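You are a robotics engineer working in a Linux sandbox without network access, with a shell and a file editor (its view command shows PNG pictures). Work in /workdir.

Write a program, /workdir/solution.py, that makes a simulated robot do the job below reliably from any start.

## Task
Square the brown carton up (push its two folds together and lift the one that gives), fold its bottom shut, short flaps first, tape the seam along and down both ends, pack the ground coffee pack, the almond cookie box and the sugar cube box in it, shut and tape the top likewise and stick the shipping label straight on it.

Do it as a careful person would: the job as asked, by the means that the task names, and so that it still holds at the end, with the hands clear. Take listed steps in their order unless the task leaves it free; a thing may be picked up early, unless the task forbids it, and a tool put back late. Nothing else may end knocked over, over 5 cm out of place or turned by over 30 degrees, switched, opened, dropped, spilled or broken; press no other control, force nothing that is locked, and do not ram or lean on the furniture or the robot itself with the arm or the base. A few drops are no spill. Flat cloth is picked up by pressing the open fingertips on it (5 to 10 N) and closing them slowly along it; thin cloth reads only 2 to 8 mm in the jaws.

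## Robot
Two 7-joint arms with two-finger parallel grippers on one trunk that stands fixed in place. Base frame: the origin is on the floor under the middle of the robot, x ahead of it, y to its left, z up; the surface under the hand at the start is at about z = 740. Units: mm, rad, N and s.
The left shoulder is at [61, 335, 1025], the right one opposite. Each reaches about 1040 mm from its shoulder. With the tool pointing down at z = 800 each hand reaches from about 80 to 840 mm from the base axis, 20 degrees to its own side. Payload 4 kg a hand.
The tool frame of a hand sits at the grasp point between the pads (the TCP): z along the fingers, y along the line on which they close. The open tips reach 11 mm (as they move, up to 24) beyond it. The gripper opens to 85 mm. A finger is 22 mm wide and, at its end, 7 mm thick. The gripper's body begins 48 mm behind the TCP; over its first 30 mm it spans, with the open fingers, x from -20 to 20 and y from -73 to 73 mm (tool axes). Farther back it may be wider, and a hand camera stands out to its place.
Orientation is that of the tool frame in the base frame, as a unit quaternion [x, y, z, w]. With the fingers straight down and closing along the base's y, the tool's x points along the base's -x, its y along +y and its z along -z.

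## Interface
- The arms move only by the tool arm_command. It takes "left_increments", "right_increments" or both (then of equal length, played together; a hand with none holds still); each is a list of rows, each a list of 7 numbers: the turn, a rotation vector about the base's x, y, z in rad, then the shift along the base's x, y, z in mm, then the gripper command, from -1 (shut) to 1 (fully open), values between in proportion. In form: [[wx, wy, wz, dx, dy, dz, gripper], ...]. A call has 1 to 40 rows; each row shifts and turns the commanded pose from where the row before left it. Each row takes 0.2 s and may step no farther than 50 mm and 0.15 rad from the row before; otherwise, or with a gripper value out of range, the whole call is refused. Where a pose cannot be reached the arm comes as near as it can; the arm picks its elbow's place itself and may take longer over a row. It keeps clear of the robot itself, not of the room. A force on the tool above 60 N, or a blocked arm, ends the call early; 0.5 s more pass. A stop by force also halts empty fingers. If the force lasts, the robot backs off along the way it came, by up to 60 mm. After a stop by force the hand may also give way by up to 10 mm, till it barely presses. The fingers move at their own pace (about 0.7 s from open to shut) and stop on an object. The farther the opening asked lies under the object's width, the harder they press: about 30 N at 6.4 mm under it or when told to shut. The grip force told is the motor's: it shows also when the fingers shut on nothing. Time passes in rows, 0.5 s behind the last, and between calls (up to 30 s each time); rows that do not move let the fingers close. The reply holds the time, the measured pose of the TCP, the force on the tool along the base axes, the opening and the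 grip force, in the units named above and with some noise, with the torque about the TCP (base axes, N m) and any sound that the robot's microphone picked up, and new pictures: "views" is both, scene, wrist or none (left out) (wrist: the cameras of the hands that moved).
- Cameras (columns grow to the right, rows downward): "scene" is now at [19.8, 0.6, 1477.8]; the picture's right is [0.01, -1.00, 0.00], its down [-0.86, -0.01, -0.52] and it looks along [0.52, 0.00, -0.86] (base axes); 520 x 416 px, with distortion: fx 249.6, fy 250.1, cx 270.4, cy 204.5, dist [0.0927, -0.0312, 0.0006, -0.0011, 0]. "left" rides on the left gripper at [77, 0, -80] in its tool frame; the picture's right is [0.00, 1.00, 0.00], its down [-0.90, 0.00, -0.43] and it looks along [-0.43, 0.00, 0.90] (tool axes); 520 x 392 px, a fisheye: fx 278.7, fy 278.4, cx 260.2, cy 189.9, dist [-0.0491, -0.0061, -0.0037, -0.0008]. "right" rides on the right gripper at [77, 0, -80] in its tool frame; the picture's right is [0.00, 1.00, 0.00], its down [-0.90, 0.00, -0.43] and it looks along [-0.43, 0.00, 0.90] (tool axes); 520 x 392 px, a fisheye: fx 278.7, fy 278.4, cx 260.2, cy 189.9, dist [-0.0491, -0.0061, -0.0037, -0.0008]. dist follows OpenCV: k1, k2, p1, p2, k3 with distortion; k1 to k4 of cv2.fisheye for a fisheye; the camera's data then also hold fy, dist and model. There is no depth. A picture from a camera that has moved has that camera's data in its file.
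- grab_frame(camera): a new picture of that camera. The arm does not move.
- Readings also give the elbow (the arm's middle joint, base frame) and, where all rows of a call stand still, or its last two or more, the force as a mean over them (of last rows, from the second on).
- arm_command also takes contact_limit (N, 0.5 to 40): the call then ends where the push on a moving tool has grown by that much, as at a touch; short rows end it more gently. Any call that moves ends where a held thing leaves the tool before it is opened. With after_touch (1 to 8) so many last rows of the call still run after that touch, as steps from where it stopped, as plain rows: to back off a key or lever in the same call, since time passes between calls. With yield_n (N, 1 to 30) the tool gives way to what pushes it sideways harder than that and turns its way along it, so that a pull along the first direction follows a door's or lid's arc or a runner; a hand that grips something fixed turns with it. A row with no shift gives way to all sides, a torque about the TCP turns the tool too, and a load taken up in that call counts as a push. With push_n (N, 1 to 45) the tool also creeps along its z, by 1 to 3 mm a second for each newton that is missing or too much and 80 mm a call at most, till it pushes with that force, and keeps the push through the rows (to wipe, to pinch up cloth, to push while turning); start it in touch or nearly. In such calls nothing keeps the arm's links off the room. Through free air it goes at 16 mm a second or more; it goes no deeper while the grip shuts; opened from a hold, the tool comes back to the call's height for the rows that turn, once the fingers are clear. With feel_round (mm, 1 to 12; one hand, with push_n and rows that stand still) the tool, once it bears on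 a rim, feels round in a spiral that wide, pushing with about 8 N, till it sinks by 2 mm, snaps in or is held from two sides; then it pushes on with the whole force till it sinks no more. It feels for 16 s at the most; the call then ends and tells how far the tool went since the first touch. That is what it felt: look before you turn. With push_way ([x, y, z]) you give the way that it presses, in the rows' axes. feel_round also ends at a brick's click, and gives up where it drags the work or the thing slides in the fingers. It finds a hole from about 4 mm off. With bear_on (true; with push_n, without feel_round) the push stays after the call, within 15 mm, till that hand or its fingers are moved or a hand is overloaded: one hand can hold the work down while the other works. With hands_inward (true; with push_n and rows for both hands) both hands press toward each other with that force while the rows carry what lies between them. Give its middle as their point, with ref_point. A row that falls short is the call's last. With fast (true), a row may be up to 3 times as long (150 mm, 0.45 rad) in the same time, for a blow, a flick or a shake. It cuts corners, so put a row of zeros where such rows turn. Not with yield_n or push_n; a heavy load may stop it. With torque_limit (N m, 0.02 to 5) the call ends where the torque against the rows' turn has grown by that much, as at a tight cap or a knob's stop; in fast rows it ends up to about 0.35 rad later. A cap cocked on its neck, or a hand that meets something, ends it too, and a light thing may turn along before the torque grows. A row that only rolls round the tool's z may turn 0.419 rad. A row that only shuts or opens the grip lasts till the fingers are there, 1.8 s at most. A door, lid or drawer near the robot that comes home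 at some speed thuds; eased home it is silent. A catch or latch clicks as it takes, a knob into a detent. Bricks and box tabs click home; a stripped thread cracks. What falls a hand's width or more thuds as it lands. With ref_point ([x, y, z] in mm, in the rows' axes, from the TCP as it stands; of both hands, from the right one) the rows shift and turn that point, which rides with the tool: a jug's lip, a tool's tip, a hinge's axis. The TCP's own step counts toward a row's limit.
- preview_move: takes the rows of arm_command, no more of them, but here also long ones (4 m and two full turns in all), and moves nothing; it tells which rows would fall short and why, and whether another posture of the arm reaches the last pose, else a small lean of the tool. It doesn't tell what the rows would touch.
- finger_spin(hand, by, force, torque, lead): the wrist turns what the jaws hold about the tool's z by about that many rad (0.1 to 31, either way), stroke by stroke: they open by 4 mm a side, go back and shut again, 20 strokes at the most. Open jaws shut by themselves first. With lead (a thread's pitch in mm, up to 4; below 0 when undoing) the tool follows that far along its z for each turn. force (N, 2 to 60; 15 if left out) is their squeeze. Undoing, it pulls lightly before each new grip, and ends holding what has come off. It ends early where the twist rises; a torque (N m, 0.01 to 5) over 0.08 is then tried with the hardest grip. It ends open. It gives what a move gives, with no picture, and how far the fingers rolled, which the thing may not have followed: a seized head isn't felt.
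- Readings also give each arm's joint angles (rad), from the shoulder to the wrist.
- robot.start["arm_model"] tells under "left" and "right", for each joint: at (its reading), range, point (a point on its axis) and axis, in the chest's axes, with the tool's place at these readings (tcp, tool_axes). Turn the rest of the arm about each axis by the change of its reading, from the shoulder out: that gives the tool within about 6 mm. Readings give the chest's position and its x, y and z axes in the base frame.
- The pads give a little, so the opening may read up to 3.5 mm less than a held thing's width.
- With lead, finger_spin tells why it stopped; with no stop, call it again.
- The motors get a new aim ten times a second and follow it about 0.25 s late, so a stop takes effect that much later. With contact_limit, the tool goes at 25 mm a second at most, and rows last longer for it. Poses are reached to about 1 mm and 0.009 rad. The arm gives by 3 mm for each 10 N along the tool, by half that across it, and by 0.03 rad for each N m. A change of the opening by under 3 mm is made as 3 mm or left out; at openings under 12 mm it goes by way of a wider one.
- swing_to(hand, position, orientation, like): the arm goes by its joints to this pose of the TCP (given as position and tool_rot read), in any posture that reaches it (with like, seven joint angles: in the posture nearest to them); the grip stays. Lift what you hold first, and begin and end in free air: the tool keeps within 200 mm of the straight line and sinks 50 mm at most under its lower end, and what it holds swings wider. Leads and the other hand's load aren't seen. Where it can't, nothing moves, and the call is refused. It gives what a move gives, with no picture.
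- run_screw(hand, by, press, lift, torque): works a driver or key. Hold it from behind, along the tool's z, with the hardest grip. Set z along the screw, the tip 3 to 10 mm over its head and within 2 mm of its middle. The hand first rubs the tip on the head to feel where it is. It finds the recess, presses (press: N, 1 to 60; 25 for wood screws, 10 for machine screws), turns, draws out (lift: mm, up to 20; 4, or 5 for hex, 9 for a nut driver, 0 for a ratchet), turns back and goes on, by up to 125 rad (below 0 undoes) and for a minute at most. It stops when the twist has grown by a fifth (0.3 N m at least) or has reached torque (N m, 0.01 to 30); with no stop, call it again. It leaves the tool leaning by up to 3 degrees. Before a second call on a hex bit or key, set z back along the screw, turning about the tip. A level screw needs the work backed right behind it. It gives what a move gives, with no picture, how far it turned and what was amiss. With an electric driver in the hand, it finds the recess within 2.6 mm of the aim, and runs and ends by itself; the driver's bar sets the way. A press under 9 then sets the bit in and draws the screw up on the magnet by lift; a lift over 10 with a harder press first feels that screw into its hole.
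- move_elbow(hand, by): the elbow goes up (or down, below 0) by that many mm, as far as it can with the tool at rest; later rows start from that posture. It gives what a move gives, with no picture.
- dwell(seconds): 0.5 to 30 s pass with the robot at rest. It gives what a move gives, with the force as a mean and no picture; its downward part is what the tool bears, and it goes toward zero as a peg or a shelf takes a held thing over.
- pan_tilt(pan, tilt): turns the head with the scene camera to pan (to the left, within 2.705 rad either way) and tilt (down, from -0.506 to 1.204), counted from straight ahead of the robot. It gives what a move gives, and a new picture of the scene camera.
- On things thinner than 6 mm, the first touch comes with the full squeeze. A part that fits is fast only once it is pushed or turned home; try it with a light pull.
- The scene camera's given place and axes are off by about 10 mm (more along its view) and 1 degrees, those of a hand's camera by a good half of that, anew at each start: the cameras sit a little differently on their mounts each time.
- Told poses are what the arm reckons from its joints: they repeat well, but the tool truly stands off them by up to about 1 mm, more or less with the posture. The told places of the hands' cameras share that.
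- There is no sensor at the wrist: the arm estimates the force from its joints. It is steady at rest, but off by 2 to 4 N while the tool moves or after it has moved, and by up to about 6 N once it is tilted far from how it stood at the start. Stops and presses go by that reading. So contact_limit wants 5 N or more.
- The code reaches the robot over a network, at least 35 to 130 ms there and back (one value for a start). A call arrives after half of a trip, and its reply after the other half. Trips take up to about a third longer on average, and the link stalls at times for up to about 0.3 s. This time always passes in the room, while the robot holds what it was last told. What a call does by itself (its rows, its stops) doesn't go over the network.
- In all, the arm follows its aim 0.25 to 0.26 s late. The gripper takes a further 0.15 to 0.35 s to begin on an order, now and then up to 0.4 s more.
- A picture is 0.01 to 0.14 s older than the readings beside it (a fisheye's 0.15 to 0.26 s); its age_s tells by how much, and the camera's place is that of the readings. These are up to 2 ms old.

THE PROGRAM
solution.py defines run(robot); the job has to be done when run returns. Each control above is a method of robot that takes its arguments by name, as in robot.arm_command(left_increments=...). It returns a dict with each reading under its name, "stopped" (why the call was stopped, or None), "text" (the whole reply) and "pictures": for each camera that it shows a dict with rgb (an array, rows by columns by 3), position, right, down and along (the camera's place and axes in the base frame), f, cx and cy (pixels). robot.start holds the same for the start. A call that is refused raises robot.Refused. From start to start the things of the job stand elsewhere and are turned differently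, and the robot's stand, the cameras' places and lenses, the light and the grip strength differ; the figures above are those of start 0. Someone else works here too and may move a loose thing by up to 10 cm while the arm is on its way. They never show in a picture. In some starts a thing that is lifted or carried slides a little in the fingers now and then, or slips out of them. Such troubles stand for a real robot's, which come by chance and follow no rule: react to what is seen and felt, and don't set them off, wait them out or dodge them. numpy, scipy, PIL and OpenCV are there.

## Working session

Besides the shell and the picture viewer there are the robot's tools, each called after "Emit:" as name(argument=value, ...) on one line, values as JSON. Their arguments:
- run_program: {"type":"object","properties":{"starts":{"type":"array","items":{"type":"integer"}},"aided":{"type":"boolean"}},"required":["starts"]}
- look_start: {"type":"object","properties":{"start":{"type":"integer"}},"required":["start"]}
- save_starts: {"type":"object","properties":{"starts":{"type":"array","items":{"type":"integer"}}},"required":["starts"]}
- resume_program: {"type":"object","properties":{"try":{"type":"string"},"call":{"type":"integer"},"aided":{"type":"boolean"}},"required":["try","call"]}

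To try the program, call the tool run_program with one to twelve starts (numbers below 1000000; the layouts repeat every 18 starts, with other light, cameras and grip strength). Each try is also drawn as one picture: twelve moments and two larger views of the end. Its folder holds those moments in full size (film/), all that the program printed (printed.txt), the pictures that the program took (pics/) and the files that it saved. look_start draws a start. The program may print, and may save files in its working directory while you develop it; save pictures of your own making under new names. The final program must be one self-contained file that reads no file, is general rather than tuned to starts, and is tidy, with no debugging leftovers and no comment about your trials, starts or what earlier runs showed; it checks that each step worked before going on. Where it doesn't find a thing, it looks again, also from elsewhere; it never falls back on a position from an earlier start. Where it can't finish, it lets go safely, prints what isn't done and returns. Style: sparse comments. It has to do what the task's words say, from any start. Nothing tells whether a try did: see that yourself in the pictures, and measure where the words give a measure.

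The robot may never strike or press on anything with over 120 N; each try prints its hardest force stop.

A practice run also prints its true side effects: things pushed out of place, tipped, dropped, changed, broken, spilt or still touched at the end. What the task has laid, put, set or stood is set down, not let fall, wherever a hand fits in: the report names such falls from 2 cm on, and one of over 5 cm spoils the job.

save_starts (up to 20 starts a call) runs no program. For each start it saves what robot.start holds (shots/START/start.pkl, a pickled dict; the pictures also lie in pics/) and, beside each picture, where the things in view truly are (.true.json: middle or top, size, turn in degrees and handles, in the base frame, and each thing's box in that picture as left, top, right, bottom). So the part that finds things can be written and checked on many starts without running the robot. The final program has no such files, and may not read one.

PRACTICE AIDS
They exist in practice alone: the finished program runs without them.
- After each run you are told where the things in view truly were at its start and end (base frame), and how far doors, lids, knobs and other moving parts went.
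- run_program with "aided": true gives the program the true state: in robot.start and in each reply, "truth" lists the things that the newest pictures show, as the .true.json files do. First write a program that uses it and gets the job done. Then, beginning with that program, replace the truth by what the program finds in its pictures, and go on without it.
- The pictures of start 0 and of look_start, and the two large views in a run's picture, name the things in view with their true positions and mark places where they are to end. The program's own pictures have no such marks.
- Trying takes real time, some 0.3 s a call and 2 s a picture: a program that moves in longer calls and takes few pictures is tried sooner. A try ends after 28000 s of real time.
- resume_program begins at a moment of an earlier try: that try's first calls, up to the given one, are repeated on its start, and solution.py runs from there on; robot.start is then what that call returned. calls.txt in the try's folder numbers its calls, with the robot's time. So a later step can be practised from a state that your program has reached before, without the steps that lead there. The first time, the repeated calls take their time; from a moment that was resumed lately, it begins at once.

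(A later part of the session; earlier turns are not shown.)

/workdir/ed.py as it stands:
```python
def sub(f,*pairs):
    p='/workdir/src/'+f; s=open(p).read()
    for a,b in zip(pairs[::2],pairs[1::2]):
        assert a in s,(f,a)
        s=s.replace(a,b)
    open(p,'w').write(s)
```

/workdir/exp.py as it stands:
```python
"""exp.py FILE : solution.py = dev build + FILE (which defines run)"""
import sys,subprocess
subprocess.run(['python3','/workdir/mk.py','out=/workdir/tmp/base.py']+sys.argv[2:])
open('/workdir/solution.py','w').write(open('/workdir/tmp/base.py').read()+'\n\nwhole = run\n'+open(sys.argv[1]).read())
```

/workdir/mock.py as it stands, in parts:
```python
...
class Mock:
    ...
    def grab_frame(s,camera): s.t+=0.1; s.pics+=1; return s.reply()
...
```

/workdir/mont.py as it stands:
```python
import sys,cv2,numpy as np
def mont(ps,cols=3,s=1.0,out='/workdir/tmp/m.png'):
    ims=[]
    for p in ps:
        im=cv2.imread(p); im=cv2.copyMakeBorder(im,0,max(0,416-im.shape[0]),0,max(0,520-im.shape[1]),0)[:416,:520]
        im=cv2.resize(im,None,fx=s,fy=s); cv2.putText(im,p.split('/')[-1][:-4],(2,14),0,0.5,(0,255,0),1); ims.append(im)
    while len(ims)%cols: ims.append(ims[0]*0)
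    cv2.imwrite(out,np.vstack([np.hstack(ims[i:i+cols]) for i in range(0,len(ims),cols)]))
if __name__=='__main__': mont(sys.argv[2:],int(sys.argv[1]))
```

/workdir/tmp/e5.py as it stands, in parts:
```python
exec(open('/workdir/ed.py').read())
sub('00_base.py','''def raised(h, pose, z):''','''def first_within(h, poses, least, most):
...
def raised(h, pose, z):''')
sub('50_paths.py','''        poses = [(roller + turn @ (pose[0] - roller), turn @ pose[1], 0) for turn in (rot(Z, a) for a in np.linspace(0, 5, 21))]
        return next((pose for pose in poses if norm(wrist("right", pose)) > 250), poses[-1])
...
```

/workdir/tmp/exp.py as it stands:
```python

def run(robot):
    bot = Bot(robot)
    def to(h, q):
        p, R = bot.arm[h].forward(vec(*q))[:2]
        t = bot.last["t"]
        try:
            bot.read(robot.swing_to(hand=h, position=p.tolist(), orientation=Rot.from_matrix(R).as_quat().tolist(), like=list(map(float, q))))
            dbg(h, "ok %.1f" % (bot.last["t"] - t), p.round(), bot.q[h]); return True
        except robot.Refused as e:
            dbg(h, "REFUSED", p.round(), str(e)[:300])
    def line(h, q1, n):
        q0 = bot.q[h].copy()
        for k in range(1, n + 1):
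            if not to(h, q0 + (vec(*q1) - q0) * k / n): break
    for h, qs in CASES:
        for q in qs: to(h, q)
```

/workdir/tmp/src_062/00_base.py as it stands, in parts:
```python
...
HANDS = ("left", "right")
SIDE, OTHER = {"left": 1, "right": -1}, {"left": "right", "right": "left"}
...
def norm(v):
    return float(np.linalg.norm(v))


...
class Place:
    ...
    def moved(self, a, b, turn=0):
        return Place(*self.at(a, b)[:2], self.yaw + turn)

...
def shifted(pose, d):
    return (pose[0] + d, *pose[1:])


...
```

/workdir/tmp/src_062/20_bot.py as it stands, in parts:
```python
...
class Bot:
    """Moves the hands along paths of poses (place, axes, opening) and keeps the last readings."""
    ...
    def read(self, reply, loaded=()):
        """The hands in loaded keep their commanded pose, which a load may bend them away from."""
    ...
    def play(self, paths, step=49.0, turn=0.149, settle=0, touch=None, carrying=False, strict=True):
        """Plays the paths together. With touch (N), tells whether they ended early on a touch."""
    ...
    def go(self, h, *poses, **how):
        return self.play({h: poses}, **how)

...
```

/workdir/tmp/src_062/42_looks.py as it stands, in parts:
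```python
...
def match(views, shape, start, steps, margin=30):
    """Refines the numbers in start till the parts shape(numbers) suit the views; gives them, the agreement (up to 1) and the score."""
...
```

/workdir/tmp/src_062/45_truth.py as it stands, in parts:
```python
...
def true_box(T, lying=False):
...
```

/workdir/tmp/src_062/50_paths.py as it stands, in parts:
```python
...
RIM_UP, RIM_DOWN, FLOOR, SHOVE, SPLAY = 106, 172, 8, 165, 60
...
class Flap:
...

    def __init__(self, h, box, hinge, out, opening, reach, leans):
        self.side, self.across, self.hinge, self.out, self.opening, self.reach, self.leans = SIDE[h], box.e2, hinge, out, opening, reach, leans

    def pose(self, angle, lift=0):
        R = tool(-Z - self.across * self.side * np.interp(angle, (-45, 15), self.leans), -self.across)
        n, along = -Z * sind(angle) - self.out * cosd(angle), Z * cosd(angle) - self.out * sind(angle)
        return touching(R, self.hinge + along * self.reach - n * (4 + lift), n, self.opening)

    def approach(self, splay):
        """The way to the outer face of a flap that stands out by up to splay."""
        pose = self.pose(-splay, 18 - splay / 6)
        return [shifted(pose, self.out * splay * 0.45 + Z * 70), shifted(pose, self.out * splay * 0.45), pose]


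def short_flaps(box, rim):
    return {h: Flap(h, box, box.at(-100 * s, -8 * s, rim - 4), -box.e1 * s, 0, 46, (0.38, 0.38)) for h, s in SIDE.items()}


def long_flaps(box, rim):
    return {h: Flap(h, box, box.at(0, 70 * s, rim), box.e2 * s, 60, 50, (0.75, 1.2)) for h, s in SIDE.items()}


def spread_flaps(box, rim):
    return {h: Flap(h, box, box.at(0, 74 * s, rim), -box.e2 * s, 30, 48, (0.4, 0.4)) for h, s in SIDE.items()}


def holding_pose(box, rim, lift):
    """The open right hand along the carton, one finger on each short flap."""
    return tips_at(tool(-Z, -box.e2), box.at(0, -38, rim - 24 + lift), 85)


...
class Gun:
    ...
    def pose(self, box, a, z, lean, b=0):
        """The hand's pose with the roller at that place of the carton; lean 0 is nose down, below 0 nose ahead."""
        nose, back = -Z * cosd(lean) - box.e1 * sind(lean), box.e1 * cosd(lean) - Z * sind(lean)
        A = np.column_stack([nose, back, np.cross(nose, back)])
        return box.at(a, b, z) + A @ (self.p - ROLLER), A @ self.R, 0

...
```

View /workdir/runs/062_start319/film.png

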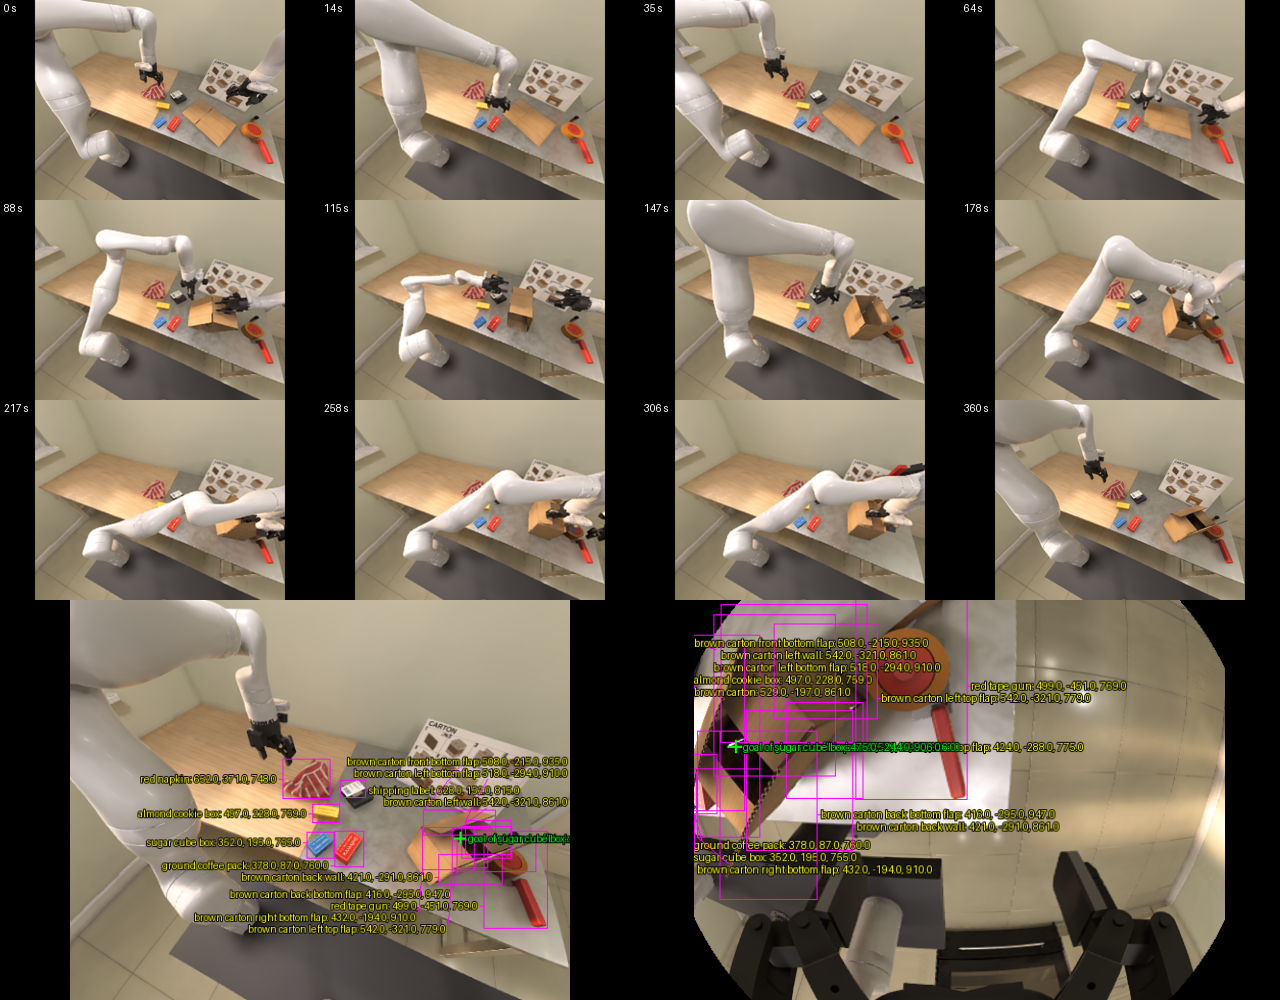

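View /workdir/runs/062_start323/film.png

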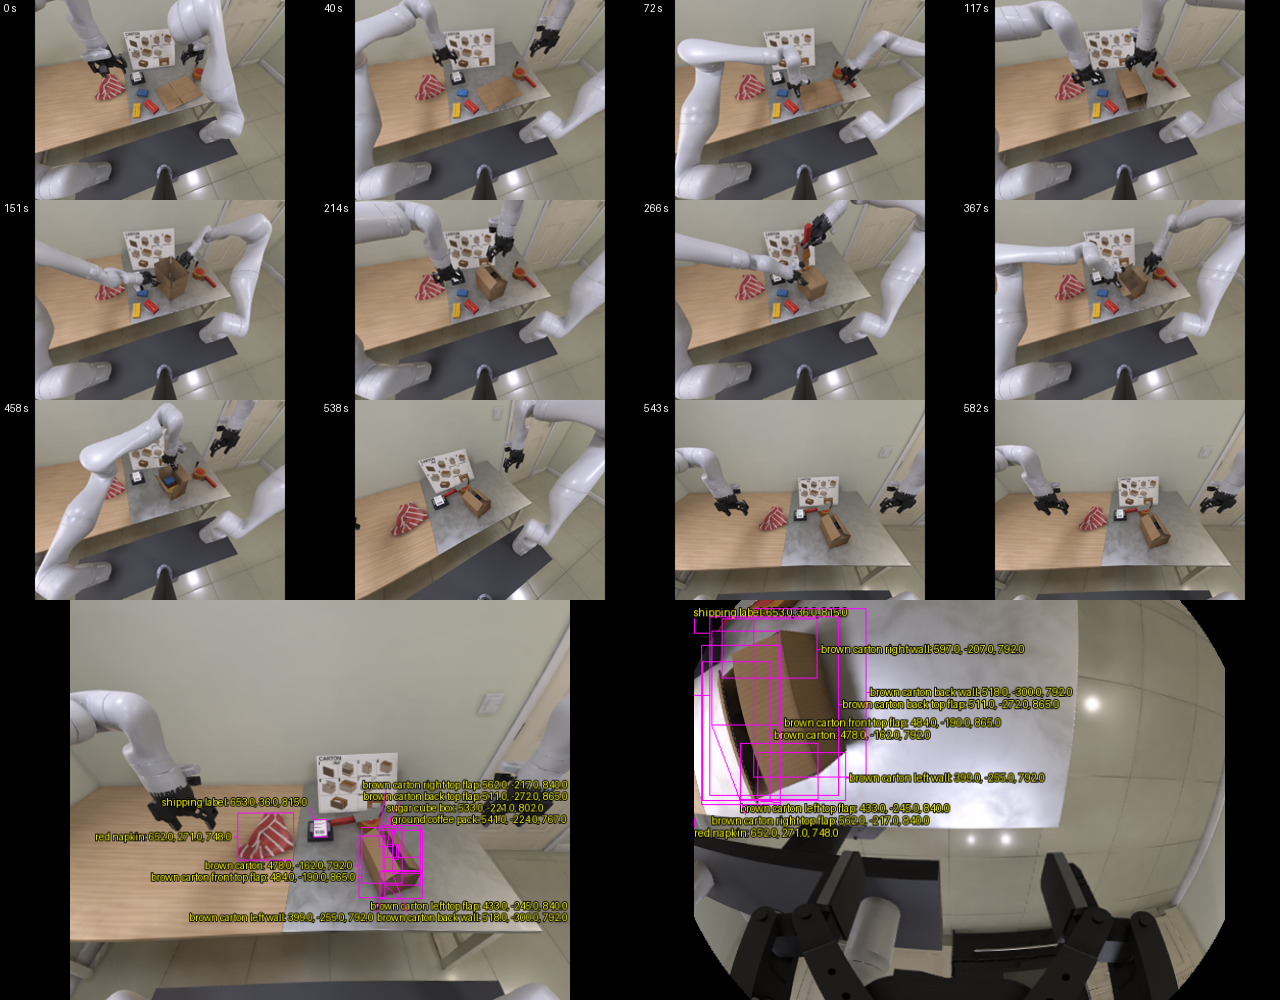

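```bash
cd /workdir && ls runs/062_start319/pics | grep png | tr '\n' ' '; sed -n 60,125p runs/062_start319/calls.txt | cut -c1-200
```

```text
000_left.png 000_right.png 000_scene.png 003_left.png 004_right.png 005_scene.png 008_left.png 010_left.png 016_left.png 019_left.png 022_right.png 026_left.png 029_left.png 030_right.png 036_left.png 037_right.png 040_left.png 041_right.png 058_right.png 084_right.png 092_right.png 098_right.png 108_right.png 115_left.png 118_right.png 123_right.png 130_right.png 133_right.png 139_left.png 142_right.png 147_right.png 151_right.png 195_right.png 198_right.png 60 141.8 s arm_command
61 142.8 s arm_command
62 146.9 s arm_command
63 150.5 s arm_command
64 153.5 s swing_to
65 154.4 s arm_command
66 154.5 s grab_frame
67 158.7 s arm_command
68 160.6 s arm_command
69 162.9 s arm_command
70 164.7 s arm_command
71 168.2 s arm_command
72 168.3 s grab_frame
73 172.1 s arm_command
74 173.3 s arm_command
75 178.2 s arm_command
76 180.8 s arm_command
77 180.8 s grab_frame
78 183.0 s arm_command
79 184.8 s arm_command
80 187.6 s arm_command
81 190.9 s arm_command
82 192.4 s arm_command
83 195.2 s arm_command
84 196.3 s arm_command
85 200.2 s arm_command
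86 200.3 s grab_frame
87 203.2 s arm_command
88 207.3 s arm_command
89 209.4 s arm_command
90 212.1 s arm_command
91 213.4 s arm_command
92 213.5 s grab_frame
93 216.7 s arm_command
94 216.8 s grab_frame
95 218.2 s arm_command
96 220.7 s arm_command
97 223.2 s arm_command
98 225.2 s arm_command
99 225.2 s grab_frame
100 227.6 s arm_command
101 228.7 s arm_command
102 232.5 s arm_command
103 235.4 s arm_command
104 236.8 s arm_command
105 236.9 s grab_frame
106 243.1 s arm_command
107 243.1 s grab_frame
108 245.3 s arm_command
109 249.5 s arm_command
110 251.7 s arm_command
111 254.0 s arm_command
112 255.3 s arm_command
113 255.4 s grab_frame
114 257.9 s arm_command
115 258.0 s grab_frame
116 259.6 s arm_command
117 262.1 s arm_command
118 264.7 s arm_command
119 266.7 s arm_command
120 266.8 s grab_frame
121 271.2 s arm_command
122 273.8 s arm_command
123 273.8 s grab_frame
124 276.2 s arm_command
125 277.3 s arm_command
```

```bash
cd /workdir && P=runs/062_start319/pics; python3 mont.py 3 $P/084_right.png $P/092_right.png $P/098_right.png $P/108_right.png $P/115_left.png $P/118_right.png; ls runs/062_start323/pics | grep png | tail -50 | tr '\n' ' '
```

```text
120_left.png 122_right.png 128_right.png 131_right.png 145_right.png 166_right.png 169_right.png 170_right.png 191_right.png 198_right.png 201_left.png 208_left.png 213_left.png 214_left.png 218_right.png 224_right.png 229_right.png 230_right.png 234_left.png 240_left.png 246_left.png 247_left.png 249_right.png 254_right.png 263_right.png 269_left.png 272_right.png 277_right.png 279_right.png 282_right.png 284_scene.png 285_scene.png 286_scene.png 287_scene.png 288_scene.png 289_scene.png 290_scene.png 291_scene.png 293_left.png 295_left.png 297_left.png 299_left.png 301_left.png 303_left.png 306_right.png 308_right.png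 310_right.png 313_right.png 315_right.png 317_right.png 
```

View /workdir/tmp/m.png

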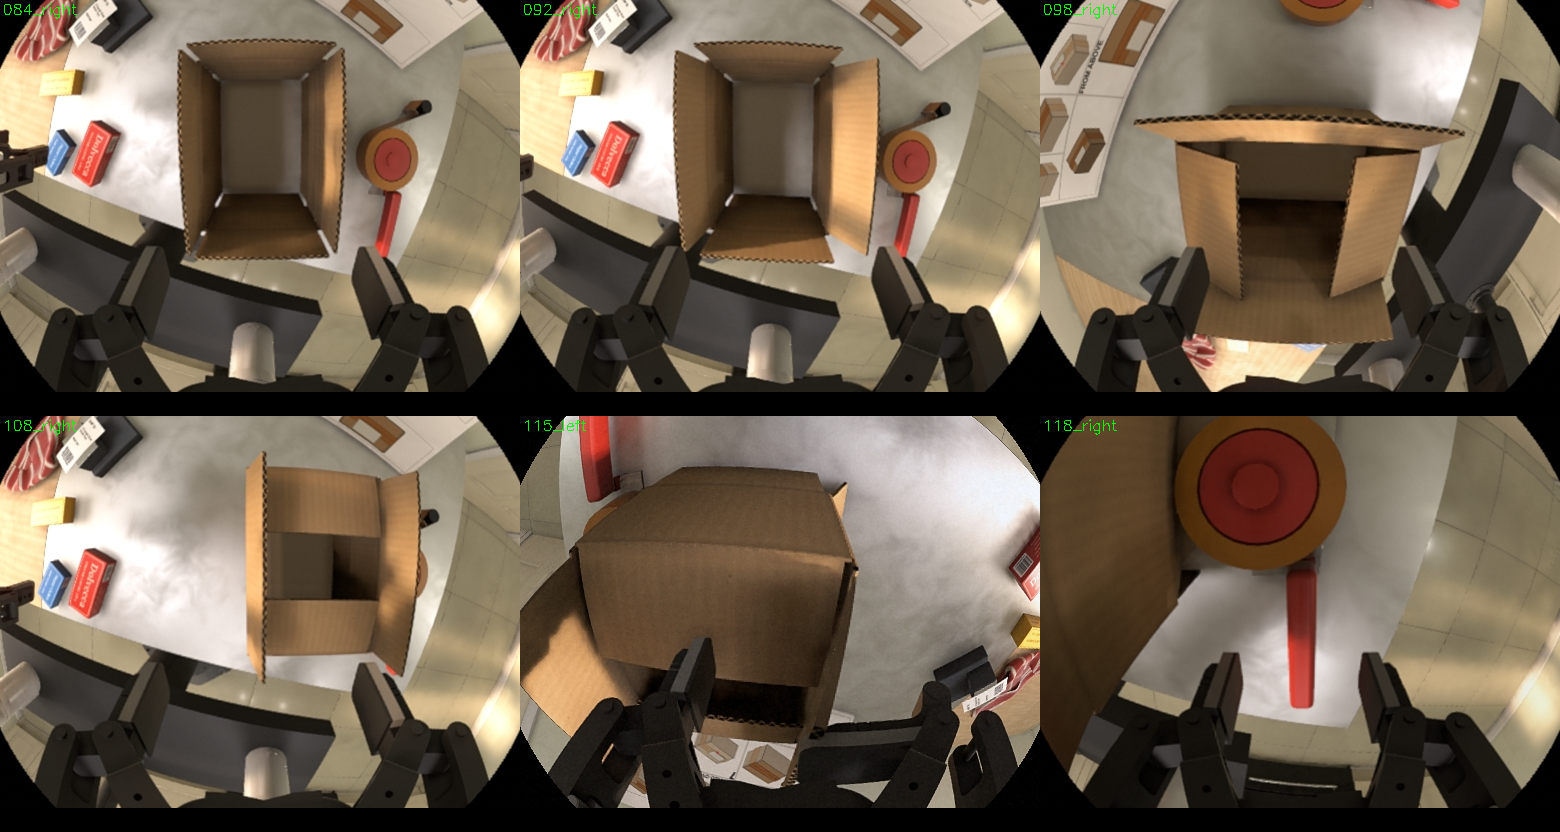

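```bash
cd /workdir && cat > solution.py <<'E'
def run(robot):
    s = robot.start
    print({k: s[k] for k in s if k.endswith(("position", "force")) or k in ("stopped", "t", "heard")})
    r = robot.grab_frame(camera="scene")
    for t in r["truth"]:
        if "carton" in t["name"] and "leaflet" not in t["name"]:
            print(t["name"], t.get("centre"), t.get("yaw"), t.get("tilt"), t.get("now"))
E
```

```text
(no output)
```

Emit:
resume_program(try="062_start319", call=79, aided=true)

```text
start 319: the program ran to its end; ended at 185 s after 1 calls; force stops 0; side effects: coffee carton left bottom is still touched; coffee carton right bottom is still touched; picture: runs/063_start319/film.png
truly, at the start (base frame, mm): brown carton middle [560.0, -85.0, 742.0], turned -119.0 degrees; ground coffee pack middle [378.0, 87.0, 760.0], turned 165.0 degrees; brown carton inside top [521.0, -63.0, 813.0], turned -119.0 degrees; almond cookie box middle [497.0, 228.0, 759.0], turned -81.0 degrees; sugar cube box middle [352.0, 195.0, 755.0], turned 153.0 degrees; shipping label middle [628.0, 152.0, 815.0], turned -128.0 degrees; brown carton back wall middle [492.0, -207.0, 751.0], turned to 178.0 degrees (shut 90.0, open 0.0); brown carton back top flap middle [567.0, -249.0, 751.0], turned to 0.0 degrees (shut 90.0, open 0.0); brown carton back bottom flap middle [417.0, -165.0, 751.0], turned to 0.0 degrees (shut 90.0, open 0.0); brown carton left wall middle [575.0, -59.0, 748.0], turned to 2.0 degrees (shut 90.0, open 0.0); brown carton front top flap middle [635.0, -127.0, 742.0], turned to 0.0 degrees (shut 90.0, open 0.0); brown carton front bottom flap middle [485.0, -43.0, 742.0], turned to 0.0 degrees (shut 90.0, open 0.0); brown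 carton left top flap middle [647.0, -99.0, 748.0], turned to 0.0 degrees (shut 90.0, open 0.0); brown carton left bottom flap middle [503.0, -18.0, 748.0], turned to 0.0 degrees (shut 90.0, open 0.0); red tape gun middle [498.0, -451.0, 769.0], turned 13.0 degrees; label feeder middle [652.0, 134.0, 777.0], turned -128.0 degrees
truly, at the end (base frame, mm): brown carton middle [475.0, -126.0, 861.0], turned -165.0 degrees; ground coffee pack middle [378.0, 87.0, 760.0], turned 165.0 degrees; brown carton inside top [493.0, -196.0, 906.0], turned -165.0 degrees; almond cookie box middle [497.0, 228.0, 759.0], turned -81.0 degrees; sugar cube box middle [352.0, 195.0, 755.0], turned 153.0 degrees; shipping label middle [628.0, 152.0, 815.0], turned -128.0 degrees; brown carton front bottom flap middle [473.0, -121.0, 947.0], turned to -8.5 degrees (shut 90.0, open 0.0); brown carton back wall middle [506.0, -267.0, 861.0], turned to 92.7 degrees (shut 90.0, open 0.0); brown carton back bottom flap middle [510.0, -281.0, 945.0], turned to -24.7 degrees (shut 90.0, open 0.0); brown carton right bottom flap middle [425.0, -215.0, 896.0], turned to 109.2 degrees (shut 90.0, open 0.0); brown carton left bottom flap middle [556.0, -177.0, 896.0], turned to 110.6 degrees (shut 90.0, open 0.0); brown carton left wall middle [589.0, -170.0, 861.0], turned to 87.3 degrees (shut 90.0, open 0.0); brown carton right wall middle [392.0, -223.0, 861.0], turned to 87.3 degrees (shut 90.0, open 0.0); brown carton back top flap middle [506.0, -267.0, 775.0], turned to -0.3 degrees (shut 90.0, open 0.0); brown carton left top flap middle [589.0, -170.0, 779.0], turned to 0.0 degrees (shut 90.0, open 0.0); brown carton right top flap middle [392.0, -223.0, 779.0], turned to 0.5 degrees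 (shut 90.0, open 0.0)
truly, parts that move: brown carton back wall turns from 90 (shut) to 0 (open) degrees: 178 at the start, 51.5 to 178 on the way, 92.7 at the end; brown carton back top flap turns from 90 (shut) to 0 (open) degrees: 0 at the start, -0.5 to 0.1 on the way, -0.3 at the end; brown carton back bottom flap turns from 90 (shut) to 0 (open) degrees: 0 at the start, -52.8 to 0 on the way, -24.7 at the end; brown carton left wall turns from 90 (shut) to 0 (open) degrees: 2 at the start, 2 to 128.5 on the way, 87.3 at the end; brown carton front top flap turns from 90 (shut) to 0 (open) degrees: 0 at the start, 0 to 6.1 on the way, 1.6 at the end; brown carton front bottom flap turns from 90 (shut) to 0 (open) degrees: 0 at the start, -22.3 to 0.1 on the way, -8.5 at the end; brown carton left top flap turns from 90 (shut) to 0 (open) degrees: 0 at the start, 0 to 0 on the way, 0 at the end; brown carton left bottom flap turns from 90 (shut) to 0 (open) degrees: 0 at the start, 0 to 110.6 on the way, 110.6 at the end
{'stopped': None, 't': 184.8, 'left_position': [459.7, -76.1, 955.6], 'left_wrist_force': [-2.5, 2.7, -2.2], 'left_grip_force': 0.0, 'right_position': [502.3, -240.6, 900.9], 'right_wrist_force': [1.2, -0.3, 3.5], 'right_grip_force': 0.2, 'chest position': [0.0, -0.1, 1024.8]}
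brown carton [475.0, -126.0, 861.0] -165.0 90 None
brown carton inside None -165.0 None None
brown carton front bottom flap [473.0, -121.0, 947.0] None None -8.5
brown carton back wall [506.0, -267.0, 861.0] None None 92.7
brown carton back bottom flap [510.0, -281.0, 945.0] None None -24.7
brown carton right bottom flap [425.0, -215.0, 896.0] None None 109.2
brown carton left bottom flap [556.0, -177.0, 896.0] None None 110.6
brown carton left wall [589.0, -170.0, 861.0] None None 87.3
brown carton right wall [392.0, -223.0, 861.0] None None 87.3
brown carton back top flap [506.0, -267.0, 775.0] None None -0.3
brown carton left top flap [589.0, -170.0, 779.0] None None 0.0
brown carton right top flap [392.0, -223.0, 779.0] None None 0.5
```

Emit:
resume_program(try="062_start319", call=80, aided=true)

```text
start 319: the program ran to its end; ended at 188 s after 1 calls; force stops 0; side effects: coffee carton left bottom is still touched; coffee carton right bottom is still touched; coffee carton front bottom is still touched; picture: runs/064_start319/film.png
truly, at the start (base frame, mm): brown carton middle [560.0, -85.0, 742.0], turned -119.0 degrees; ground coffee pack middle [378.0, 87.0, 760.0], turned 165.0 degrees; brown carton inside top [521.0, -63.0, 813.0], turned -119.0 degrees; almond cookie box middle [497.0, 228.0, 759.0], turned -81.0 degrees; sugar cube box middle [352.0, 195.0, 755.0], turned 153.0 degrees; shipping label middle [628.0, 152.0, 815.0], turned -128.0 degrees; brown carton back wall middle [492.0, -207.0, 751.0], turned to 178.0 degrees (shut 90.0, open 0.0); brown carton back top flap middle [567.0, -249.0, 751.0], turned to 0.0 degrees (shut 90.0, open 0.0); brown carton back bottom flap middle [417.0, -165.0, 751.0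], turned to 0.0 degrees (shut 90.0, open 0.0); brown carton left wall middle [575.0, -59.0, 748.0], turned to 2.0 degrees (shut 90.0, open 0.0); brown carton front top flap middle [635.0, -127.0, 742.0], turned to 0.0 degrees (shut 90.0, open 0.0); brown carton front bottom flap middle [485.0, -43.0, 742.0], turned to 0.0 degrees (shut 90.0, open 0.0); brown carton left top flap middle [647.0, -99.0, 748.0], turned to 0.0 degrees (shut 90.0, open 0.0); brown carton left bottom flap middle [503.0, -18.0, 748.0], turned to 0.0 degrees (shut 90.0, open 0.0); red tape gun middle [498.0, -451.0, 769.0], turned 13.0 degrees; label feeder middle [652.0, 134.0, 777.0], turned -128.0 degrees
truly, at the end (base frame, mm): brown carton middle [489.0, -174.0, 861.0], turned -165.0 degrees; ground coffee pack middle [378.0, 87.0, 760.0], turned 165.0 degrees; brown carton inside top [508.0, -245.0, 904.0], turned -165.0 degrees; almond cookie box middle [497.0, 228.0, 759.0], turned -81.0 degrees; sugar cube box middle [352.0, 195.0, 755.0], turned 153.0 degrees; shipping label middle [628.0, 152.0, 815.0], turned -128.0 degrees; brown carton front bottom flap middle [495.0, -197.0, 940.0], turned to 35.9 degrees (shut 90.0, open 0.0); brown carton right bottom flap middle [439.0, -265.0, 894.0], turned to 108.9 degrees (shut 90.0, open 0.0); brown carton left bottom flap middle [570.0, -226.0, 895.0], turned to 107.7 degrees (shut 90.0, open 0.0); brown carton back wall middle [520.0, -315.0, 857.0], turned to 92.9 degrees (shut 90.0, open 0.0); brown carton back bottom flap middle [524.0, -331.0, 940.0], turned to -24.6 degrees (shut 90.0, open 0.0); brown carton right wall middle [406.0, -271.0, 859.0], turned to 87.1 degrees (shut 90.0, open 0.0); brown carton left wall middle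 [603.0, -218.0, 859.0], turned to 87.1 degrees (shut 90.0, open 0.0); brown carton back top flap middle [516.0, -301.0, 773.0], turned to 19.3 degrees (shut 90.0, open 0.0); brown carton front top flap middle [488.0, -171.0, 775.0], turned to -2.1 degrees (shut 90.0, open 0.0); brown carton right top flap middle [406.0, -269.0, 777.0], turned to 0.5 degrees (shut 90.0, open 0.0)
truly, parts that move: brown carton back wall turns from 90 (shut) to 0 (open) degrees: 178 at the start, 92.7 to 178 on the way, 92.9 at the end; brown carton back top flap turns from 90 (shut) to 0 (open) degrees: 0 at the start, -0.3 to 19.3 on the way, 19.3 at the end; brown carton back bottom flap turns from 90 (shut) to 0 (open) degrees: 0 at the start, -24.7 to 0 on the way, -24.6 at the end; brown carton left wall turns from 90 (shut) to 0 (open) degrees: 2 at the start, 2 to 87.3 on the way, 87.1 at the end; brown carton front top flap turns from 90 (shut) to 0 (open) degrees: 0 at the start, -2.1 to 0 on the way, -2.1 at the end; brown carton front bottom flap turns from 90 (shut) to 0 (open) degrees: 0 at the start, -8.5 to 35.9 on the way, 35.9 at the end; brown carton left top flap turns from 90 (shut) to 0 (open) degrees: 0 at the start, 0 to 0 on the way, 0 at the end; brown carton left bottom flap turns from 90 (shut) to 0 (open) degrees: 0 at the start, 0 to 110.6 on the way, 107.7 at the end
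{'stopped': None, 't': 187.6, 'left_position': [486.5, -170.1, 938.2], 'left_wrist_force': [-4.6, 8.2, 9.9], 'left_grip_force': 3.3, 'right_position': [502.2, -241.7, 900.6], 'right_wrist_force': [0.2, -1.5, 2.9], 'right_grip_force': 0.2, 'chest position': [-0.2, 0.1, 1024.8]}
brown carton [489.0, -174.0, 861.0] -165.0 92 None
brown carton inside None -165.0 None None
brown carton front bottom flap [495.0, -197.0, 940.0] None None 35.9
brown carton right bottom flap [439.0, -265.0, 894.0] None None 108.9
brown carton left bottom flap [570.0, -226.0, 895.0] None None 107.7
brown carton back wall [520.0, -315.0, 857.0] None None 92.9
brown carton back bottom flap [524.0, -331.0, 940.0] None None -24.6
brown carton right wall [406.0, -271.0, 859.0] None None 87.1
brown carton left wall [603.0, -218.0, 859.0] None None 87.1
brown carton back top flap [516.0, -301.0, 773.0] None None 19.3
brown carton front top flap [488.0, -171.0, 775.0] None None -2.1
brown carton right top flap [406.0, -269.0, 777.0] None None 0.5
```

```bash
cd /workdir && cat > tmp/slide1.py <<'E'
import glob,re,sys,numpy as np
rows=[]
for f in sorted(sum((glob.glob('/workdir/runs/%s/log.txt'%p) for p in sys.argv[1:]),[])):
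    L=open(f).read().split('\n')
    st=None; prev=None; spread=None
    for i,l in enumerate(L):
        if l.startswith('== '): st=int(l.split()[1])
        m=re.match(r'\s+T (spread|pressed|long 1|long 2) c=(\S+) yaw=(\S+) tilt=(\S+) (.*)',l)
        if not m: continue
        c=np.array(eval(m[2])); d=dict(x.split('=') for x in m[5].split() if '=' in x)
        if m[1]=='spread': spread=(d.get('fb' if st==3 else 'ft'),d.get('bb' if st==3 else 'bt'))
        if m[1]=='long 1' and prev is not None:
            call=[x for x in L[i-3:i] if x.startswith('#')][-1]
            rows.append((st,np.linalg.norm((c-prev)[:2]),f.split('/')[-2],spread,d.get('fb' if st==3 else 'ft'),call.split('|')[1]))
        if m[1]=='long 2' and prev is not None and rows: rows[-1]+=(round(float(np.linalg.norm((c-prev)[:2]))),)
        prev=c
for st in (3,8):
    r=sorted([x for x in rows if x[0]==st],key=lambda x:-x[1])
    print(st,len(r),np.percentile([x[1] for x in r],(10,50,75,90)), 'long2',np.percentile([x[-1] for x in r if len(x)>6],(10,50,75,90,100)))
    for x in r[:8]: print('  %.0f'%x[1],*x[2:])
E
python3 tmp/slide1.py '04[5-9]_*' '05[0-3]_*' '06[01]_*'
```

```text
3 31 [ 9.48683298 14.31782106 16.1519054  18.02775638] long2 [11. 14. 17. 19. 22.]
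  21 047_start244 ('-32', '-49') 85 l 478,-170,936 F4,-5,11 w60  15
  20 047_start251 ('-41', '-39') 85 l 475,-190,936 F-3,-4,10 w61  19
  19 046_start237 ('-29', '-50') 86 l 485,-176,936 F-0,-2,8 w60  12
  18 060_start0 ('-30', '-49') 87 l 475,-179,935 F4,-2,6 w60  11
  18 046_start238 ('-35', '-47') 87 l 475,-180,935 F1,1,7 w61  13
  17 046_start235 ('-50', '-28') 88 l 482,-192,935 F-0,0,10 w60  16
  17 046_start233 ('-29', '-51') 90 l 481,-173,934 F-2,0,9 w52  10
  16 047_start240 ('-48', '-31') 87 l 504,-190,935 F2,-1,8 w60  21
8 22 [2.23606798 3.86432845 5.09901951 6.23061627] long2 [0. 1. 1. 2. 2.]
  9 047_start250 ('-73', '-79') 86 l 501,-193,868 F-1,2,8 w60  1
  7 046_start233 ('-70', '-75') 86 l 486,-173,868 F-1,3,8 w61  1
  6 047_start233 ('-70', '-77') 84 l 486,-174,869 F-4,2,8 w60  1
  5 046_start237 ('-76', '-79') 87 l 481,-154,867 F-2,2,9 w60  1
  5 046_start223 ('-76', '-79') 87 l 483,-179,868 F1,4,8 w60  1
  5 047_start221 ('-75', '-79') 88 l 511,-164,866 F0,0,4 w60  2
  5 047_start251 ('-80', '-76') 86 l 498,-222,868 F-2,1,8 w60  1
  4 047_start232 ('-72', '-77') 87 l 503,-171,867 F3,-1,6 w60  1
```

```bash
cd /workdir && for r in 047_start244 047_start251 060_start0; do awk '/^== 3/,/^== 4/' runs/$r/log.txt | grep -E "^   T |shut:|fold_short:" | cut -c1-170; echo; done
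```

```text
   T spread c=468,-123,861 yaw=-161.0 tilt=90 bb=-49 bt=-0 bw=92 fb=-32 ft=3 lb=0 lw=88 rb=0 rw=88
   T seen c=470,-125,861 yaw=-161.0 tilt=90 bb=-23 bt=-0 bw=93 fb=-13 ft=1 lb=0 lw=87 rb=0 rt=0 rw=87
#76 fold_short:1701 t=180 |l 365,-237,1026 F2,-2,2 w0 |r 619,-157,1027 F0,1,1 w0
#77 fold_short:1702 t=182 |l 366,-238,977 F4,-3,1 w0 |r 618,-157,976 F-0,-1,1 w0
#78 fold_short:1703 t=186 |l 441,-214,920 F2,-2,1 w0 |r 544,-182,919 F0,1,6 w0
   T short c=469,-128,861 yaw=-164.0 tilt=90 bb=-23 bt=1 bw=92 fb=-13 lb=114 lt=0 lw=88 rb=108 rt=0 rw=88
#80 fold_short:1706 t=189 |l 447,-60,1027 F4,-3,-1 w60 |r 503,-234,1034 F1,1,-0 w85
   T seen c=468,-127,861 yaw=-164.0 tilt=90 bb=-23 bt=0 bw=92 fb=-13 ft=1 lb=63 lt=0 lw=88 rb=60 rt=0 rw=88
#82 fold_short:1708 t=191 |l 451,-75,956 F3,-2,2 w60 |r 497,-238,969 F1,1,1 w85
#83 fold_short:1709 t=193 |l 450,-75,956 F3,-2,1 w60 |r 497,-238,900 F-0,-0,7 w85
   T pressed c=468,-127,861 yaw=-164.0 tilt=90 bb=-22 bt=-0 bw=93 fb=-13 lb=110 lt=0 lw=87 rb=110 rt=0 rw=87
#85 shut:1720 t=196 |l 478,-170,936 F4,-5,11 w60 |r 496,-236,900 F-0,2,5 w85
   T long 1 c=475,-147,861 yaw=-164.0 tilt=91 bb=-22 bt=16 bw=93 fb=85 ft=2 lb=109 lw=87 rb=110 rt=0 rw=87
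#87 shut:1722 t=199 |l 478,-169,935 F4,-2,10 w60 |r 523,-327,955 F-1,-1,1 w60
#88 shut:1723 t=202 |l 477,-169,934 F3,-1,6 w60 |r 497,-234,937 F-0,-3,8 w60
   T long 2 c=470,-133,860 yaw=-164.0 tilt=89 bb=86 bt=3 bw=93 fb=90 ft=12 lb=90 lw=87 rb=90 rt=0 rw=87
#90 shut:1726 t=204 |l 471,-151,1004 F5,-3,1 w60 |r 500,-251,1004 F-1,2,-1 w60
   T seen c=469,-134,861 yaw=-164.0 tilt=90 bb=44 bt=3 bw=93 fb=51 ft=2 lb=89 lw=87 rb=88 rt=0 rw=87
   T span 20.3 c=470,-136,861 yaw=-164.0 tilt=90 bb=90 bt=5 bw=93 fb=90 ft=0 lb=90 lw=87 rb=90 rt=0 rw=87
   T seen c=470,-136,861 yaw=-164.0 tilt=90 bb=90 bt=5 bw=93 fb=90 ft=0 lb=90 lt=0 lw=87 rb=90 rt=0 rw=87

   T spread c=472,-144,861 yaw=-162.0 tilt=90 bb=-39 bt=0 bw=92 fb=-41 ft=1 lb=0 lt=0 lw=88 rb=0 rw=88
   T seen c=472,-144,861 yaw=-162.0 tilt=90 bb=-17 bt=1 bw=92 fb=-19 ft=0 lb=0 lw=88 rb=0 rt=0 rw=88
#80 fold_short:1701 t=186 |l 365,-254,1026 F-1,-0,2 w0 |r 618,-175,1027 F-1,-1,2 w0
#81 fold_short:1702 t=187 |l 365,-254,977 F-2,-1,-0 w0 |r 619,-175,977 F0,-1,0 w0
#82 fold_short:1703 t=192 |l 441,-230,919 F-0,-1,4 w0 |r 545,-198,919 F-0,-1,5 w0
   T short c=467,-146,861 yaw=-163.0 tilt=90 bb=-17 bt=1 bw=92 fb=-19 lb=115 lt=0 lw=88 rb=108 rt=0 rw=88
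#84 fold_short:1706 t=195 |l 448,-76,1026 F-2,-2,0 w61 |r 504,-251,1034 F-2,1,0 w85
   T seen c=467,-146,861 yaw=-163.0 tilt=90 bb=-17 bt=1 bw=92 fb=-19 ft=0 lb=64 lt=0 lw=88 rb=60 rt=0 rw=88
#86 fold_short:1708 t=198 |l 446,-94,955 F-1,-2,0 w61 |r 495,-256,969 F-1,1,0 w85
#87 fold_short:1709 t=199 |l 446,-94,956 F-1,-1,-0 w61 |r 495,-256,901 F-0,-2,6 w85
   T pressed c=467,-146,861 yaw=-163.0 tilt=90 bb=-17 bt=1 bw=93 fb=-19 lb=111 lt=0 lw=87 rb=110 rt=0 rw=87
#89 shut:1720 t=202 |l 475,-190,936 F-3,-4,10 w61 |r 494,-255,900 F-0,1,5 w85
   T long 1 c=473,-165,861 yaw=-163.0 tilt=91 bb=-17 bt=15 bw=93 fb=85 ft=1 lb=109 lw=87 rb=110 rt=0 rw=87
#91 shut:1722 t=206 |l 475,-188,934 F-2,-3,6 w60 |r 522,-346,956 F1,-2,-0 w60
#92 shut:1723 t=208 |l 475,-186,935 F-3,-1,2 w60 |r 500,-269,963 F2,-6,5 w61 STOP row 7 (left hand): the held thing left the tool; the commanded pose is now the measured 
#93 shut:1723 t=211 |l 475,-186,935 F-2,-1,2 w60 |r 494,-252,934 F2,-5,6 w61
   T long 2 c=468,-147,860 yaw=-164.0 tilt=89 bb=89 bt=3 bw=93 fb=87 ft=12 lb=90 lw=87 rb=90 rt=0 rw=87
#95 shut:1726 t=213 |l 469,-169,1000 F-2,-3,-1 w60 |r 499,-268,1000 F1,-1,1 w60
   T seen c=467,-147,861 yaw=-163.0 tilt=90 bb=46 bt=3 bw=93 fb=50 ft=2 lb=89 lw=87 rb=88 rt=0 rw=87
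   T span 18.7 c=467,-149,861 yaw=-163.0 tilt=90 bb=88 bt=4 bw=93 fb=90 ft=0 lb=90 lw=87 rb=90 rt=0 rw=87
   T seen c=467,-149,861 yaw=-163.0 tilt=90 bb=88 bt=4 bw=93 fb=90 ft=0 lb=90 lt=0 lw=87 rb=90 rt=0 rw=87

   T spread c=466,-133,861 yaw=-162.0 tilt=90 bb=-49 bt=-0 bw=91 fb=-30 ft=1 lb=0 lt=0 lw=89 rb=0 rw=89
   T seen c=470,-135,861 yaw=-162.0 tilt=90 bb=-22 bw=92 fb=-13 ft=1 lb=0 lw=88 rb=0 rt=1 rw=88
#117 fold_short:1781 t=258 |l 365,-248,1026 F0,0,-2 w0 |r 618,-166,1027 F-0,-1,2 w0
#118 fold_short:1782 t=259 |l 366,-249,977 F0,-1,-1 w0 |r 618,-166,976 F1,2,1 w0
#119 fold_short:1783 t=264 |l 440,-223,919 F1,-1,1 w0 |r 544,-190,920 F1,-0,5 w0
   T short c=466,-138,861 yaw=-163.0 tilt=90 bb=-22 bt=1 bw=92 fb=-13 lb=115 lt=0 lw=88 rb=108 rt=1 rw=88
#121 fold_short:1786 t=266 |l 446,-69,1027 F1,-1,-2 w60 |r 503,-242,1034 F-0,2,2 w85
   T seen c=466,-137,861 yaw=-163.0 tilt=90 bb=-22 bt=1 bw=93 fb=-13 ft=0 lb=64 lt=0 lw=87 rb=60 rt=1 rw=87
#123 fold_short:1788 t=269 |l 447,-84,956 F1,0,-2 w60 |r 494,-246,969 F1,0,-0 w85
#124 fold_short:1789 t=270 |l 447,-84,956 F1,0,-2 w60 |r 494,-246,900 F0,0,6 w85
   T pressed c=466,-137,861 yaw=-163.0 tilt=90 bb=-22 bt=1 bw=93 fb=-13 lb=111 lt=0 lw=87 rb=110 rt=1 rw=87
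#126 shut:1800 t=274 |l 475,-179,935 F4,-2,6 w60 |r 494,-244,900 F-1,2,4 w85
   T long 1 c=472,-154,861 yaw=-164.0 tilt=91 bb=-22 bt=14 bw=93 fb=87 ft=2 lb=110 lw=87 rb=110 rt=1 rw=87
#128 shut:1802 t=276 |l 475,-178,934 F2,-0,5 w60 |r 521,-335,956 F-0,-3,-1 w60
#129 shut:1803 t=280 |l 474,-178,933 F0,1,5 w60 |r 494,-244,937 F2,-3,5 w61
   T long 2 c=469,-143,861 yaw=-164.0 tilt=90 bb=87 bt=1 bw=93 fb=90 ft=9 lb=90 lw=87 rb=90 rt=1 rw=87
#131 shut:1806 t=281 |l 469,-159,1004 F0,-2,-1 w60 |r 498,-259,1003 F-1,-2,-2 w60
   T seen c=467,-143,861 yaw=-164.0 tilt=90 bb=45 bw=93 fb=52 ft=2 lb=89 lw=87 rb=88 rt=1 rw=87
   T span 20.6 c=468,-144,861 yaw=-164.0 tilt=90 bb=89 bt=2 bw=93 fb=90 ft=1 lb=90 lw=87 rb=90 rt=1 rw=87
   T seen c=468,-144,861 yaw=-164.0 tilt=90 bb=89 bt=2 bw=93 fb=90 ft=1 lb=90 lw=87 rb=90 rt=1 rw=87
```

```bash
cd /workdir && cat src/45_truth.py | head -30; python3 - <<'E'
exec(open('/workdir/ed.py').read())
sub('50_paths.py','''self.hinge + along * self.reach - n * (4 + lift)''','''self.hinge + along * np.interp(angle, (-10, 40), self.reaches) - n * (4 + lift)''',
'''opening, reach, leans):''','''opening, reaches, leans):''','''self.opening, self.reach, self.leans = SIDE[h], box.e2, hinge, out, opening, reach, leans''','''self.opening, self.reaches, self.leans = SIDE[h], box.e2, hinge, out, opening, reaches, leans''',
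'0, 46, (0.38, 0.38))','0, (46, 46), (0.38, 0.38))','60, 50, (0.75, 1.2))','60, (60, 46), (0.75, 1.2))','30, 48, (0.4, 0.4))','30, (48, 48), (0.4, 0.4))')
E
cat > tmp/e2.py <<'E'
REACH, STEP = (60, 46), 16
def run(robot):
    bot = Bot(robot)
    bot.grip = {"left": 60, "right": 85}
    def T(tag):
        r = robot.grab_frame(camera='scene'); T = {t["name"].replace("brown carton ", ""): t for t in r['truth']}
        g = lambda n: T.get(n, {}).get('now')
        print(tag, T['brown carton']['centre'], T['brown carton']['tilt'], 'fb', g('front bottom flap'), 'bb', g('back bottom flap'), 'ft', g('front top flap'), 'bt', g('back top flap'), [np.round(bot.force[h]) for h in HANDS])
        return T
    box = true_box(T('0'))
    box = box.moved(0, 0, 180 * round((17 - box.yaw) / 180))
    rim, splay = RIM_DOWN, 30
    long = long_flaps(box, rim)
    for f in long.values(): f.reaches = REACH
    def fold(h):
        return [long[h].pose(a) for a in range(-splay, 91, 15)] + [long[h].pose(90, -3 - 5 * (h == "left"))]
    bot.go("left", *long["left"].approach(splay)[-1:])
    bot.go("left", *fold("left"), step=STEP, settle=1); T('long 1')
    bot.go("right", holding_pose(box, rim, 115), *long["right"].approach(splay))
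    bot.go("right", *fold("right"), step=STEP, settle=6); T('long 2')
    bot.play({h: [f.pose(60), shifted(f.pose(45), Z * 40)] for h, f in long.items()}); T('off')
E
python3 exp.py tmp/e2.py
```

```text
def true_place(name, T):
    if name == "flat carton":
        t = T.get("brown carton")
        return t and Place(*t["centre"][:2], t["yaw"])
    t = T.get({"tape gun": "red tape gun", "label": "shipping label", "leaflet": "carton leaflet"}.get(name, name))
    if not t:
        return None
    if name == "leaflet":
        return Place(*t["centre"][:2], t["yaw"] + 90).moved(-96, 0)
    return Place(*t["centre"][:2], t["yaw"] + 90 * (name == "label"))


def true_box(T, lying=False):
    f = T.get("brown carton")
    if not f:
        return None
    yaw = wrap(f["yaw"] + 90 * lying, 180)
    walls = [t for n, t in T.items() if n.endswith("wall")]
    if lying and walls:
        yaw = wrap(math.degrees(math.atan2(*walls[0]["axis"][1::-1])), 180)
    return Place(*f["centre"][:2], yaw).moved(0, -72)


class Eyes:
    """Stand-in that takes the pictures but reads the truth."""

    def __init__(self, bot):
        self.bot = bot
2204 lines
```

Emit:
resume_program(try="062_start319", call=79, aided=true)

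```text
start 319: the program ran to its end; ended at 198 s after 9 calls; force stops 0; side effects: none; picture: runs/065_start319/film.png
truly, at the start (base frame, mm): brown carton middle [560.0, -85.0, 742.0], turned -119.0 degrees; ground coffee pack middle [378.0, 87.0, 760.0], turned 165.0 degrees; brown carton inside top [521.0, -63.0, 813.0], turned -119.0 degrees; almond cookie box middle [497.0, 228.0, 759.0], turned -81.0 degrees; sugar cube box middle [352.0, 195.0, 755.0], turned 153.0 degrees; shipping label middle [628.0, 152.0, 815.0], turned -128.0 degrees; brown carton back wall middle [492.0, -207.0, 751.0], turned to 178.0 degrees (shut 90.0, open 0.0); brown carton back top flap middle [567.0, -249.0, 751.0], turned to 0.0 degrees (shut 90.0, open 0.0); brown carton back bottom flap middle [417.0, -165.0, 751.0], turned to 0.0 degrees (shut 90.0, open 0.0); brown carton left wall middle [575.0, -59.0, 748.0], turned to 2.0 degrees (shut 90.0, open 0.0); brown carton front top flap middle [635.0, -127.0, 742.0], turned to 0.0 degrees (shut 90.0, open 0.0); brown carton front bottom flap middle [485.0, -43.0, 742.0], turned to 0.0 degrees (shut 90.0, open 0.0); brown carton left top flap middle [647.0, -99.0, 748.0], turned to 0.0 degrees (shut 90.0, open 0.0); brown carton left bottom flap middle [503.0, -18.0, 748.0], turned to 0.0 degrees (shut 90.0, open 0.0); red tape gun middle [498.0, -451.0, 769.0], turned 13.0 degrees; label feeder middle [652.0, 134.0, 777.0], turned -128.0 degrees
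truly, at the end (base frame, mm): brown carton middle [477.0, -133.0, 861.0], turned -165.0 degrees; ground coffee pack middle [378.0, 87.0, 760.0], turned 165.0 degrees; brown carton inside top [496.0, -203.0, 906.0], turned -165.0 degrees; almond cookie box middle [497.0, 228.0, 759.0], turned -81.0 degrees; sugar cube box middle [352.0, 195.0, 755.0], turned 153.0 degrees; shipping label middle [628.0, 152.0, 815.0], turned -128.0 degrees; brown carton back bottom flap middle [501.0, -249.0, 937.0], turned to 46.0 degrees (shut 90.0, open 0.0); brown carton front bottom flap middle [484.0, -160.0, 934.0], turned to 51.7 degrees (shut 90.0, open 0.0); brown carton left bottom flap middle [556.0, -185.0, 909.0], turned to 88.6 degrees (shut 90.0, open 0.0); brown carton right bottom flap middle [429.0, -222.0, 909.0], turned to 88.5 degrees (shut 90.0, open 0.0); brown carton back wall middle [508.0, -274.0, 861.0], turned to 92.6 degrees (shut 90.0, open 0.0); brown carton right wall middle [394.0, -230.0, 861.0], turned to 87.4 degrees (shut 90.0, open 0.0); brown carton front top flap middle [477.0, -134.0, 775.0], turned to 0.7 degrees (shut 90.0, open 0.0); brown carton back top flap middle [508.0, -273.0, 775.0], turned to 0.9 degrees (shut 90.0, open 0.0); brown carton left top flap middle [591.0, -177.0, 779.0], turned to 0.0 degrees (shut 90.0, open 0.0); brown carton right top flap middle [394.0, -230.0, 779.0], turned to 0.5 degrees (shut 90.0, open 0.0)
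truly, parts that move: brown carton back wall turns from 90 (shut) to 0 (open) degrees: 178 at the start, 92.6 to 178 on the way, 92.6 at the end; brown carton back top flap turns from 90 (shut) to 0 (open) degrees: 0 at the start, -0.3 to 5.9 on the way, 0.9 at the end; brown carton back bottom flap turns from 90 (shut) to 0 (open) degrees: 0 at the start, -24.7 to 88.7 on the way, 46 at the end; brown carton left wall turns from 90 (shut) to 0 (open) degrees: 2 at the start, 2 to 87.4 on the way, 87.4 at the end; brown carton front top flap turns from 90 (shut) to 0 (open) degrees: 0 at the start, -0.4 to 0.7 on the way, 0.7 at the end; brown carton front bottom flap turns from 90 (shut) to 0 (open) degrees: 0 at the start, -8.5 to 90.3 on the way, 51.7 at the end; brown carton left top flap turns from 90 (shut) to 0 (open) degrees: 0 at the start, 0 to 0 on the way, 0 at the end; brown carton left bottom flap turns from 90 (shut) to 0 (open) degrees: 0 at the start, 0 to 110.6 on the way, 88.6 at the end
0 [475.0, -126.0, 861.0] 90 fb -8.5 bb -24.7 ft None bt -0.3 [array([-2.,  3., -2.]), array([ 1., -0.,  4.])]
long 1 [477.0, -134.0, 861.0] 90 fb 90.3 bb -24.7 ft -0.2 bt 5.9 [array([-2.,  3.,  5.]), array([0., 0., 4.])]
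long 2 [477.0, -133.0, 861.0] 90 fb 90.0 bb 88.7 ft 0.5 bt 0.9 [array([-4.,  5.,  6.]), array([ 5., -5.,  7.])]
off [477.0, -133.0, 861.0] 90 fb 51.7 bb 46.0 ft 0.7 bt 0.9 [array([-2.,  2., -3.]), array([ 4., -2.,  1.])]
```

```bash
cd /workdir && sed -i 's/^REACH, STEP = .*/REACH, STEP = (50, 50), 16/' tmp/e2.py && python3 exp.py tmp/e2.py
```

```text
2204 lines
```

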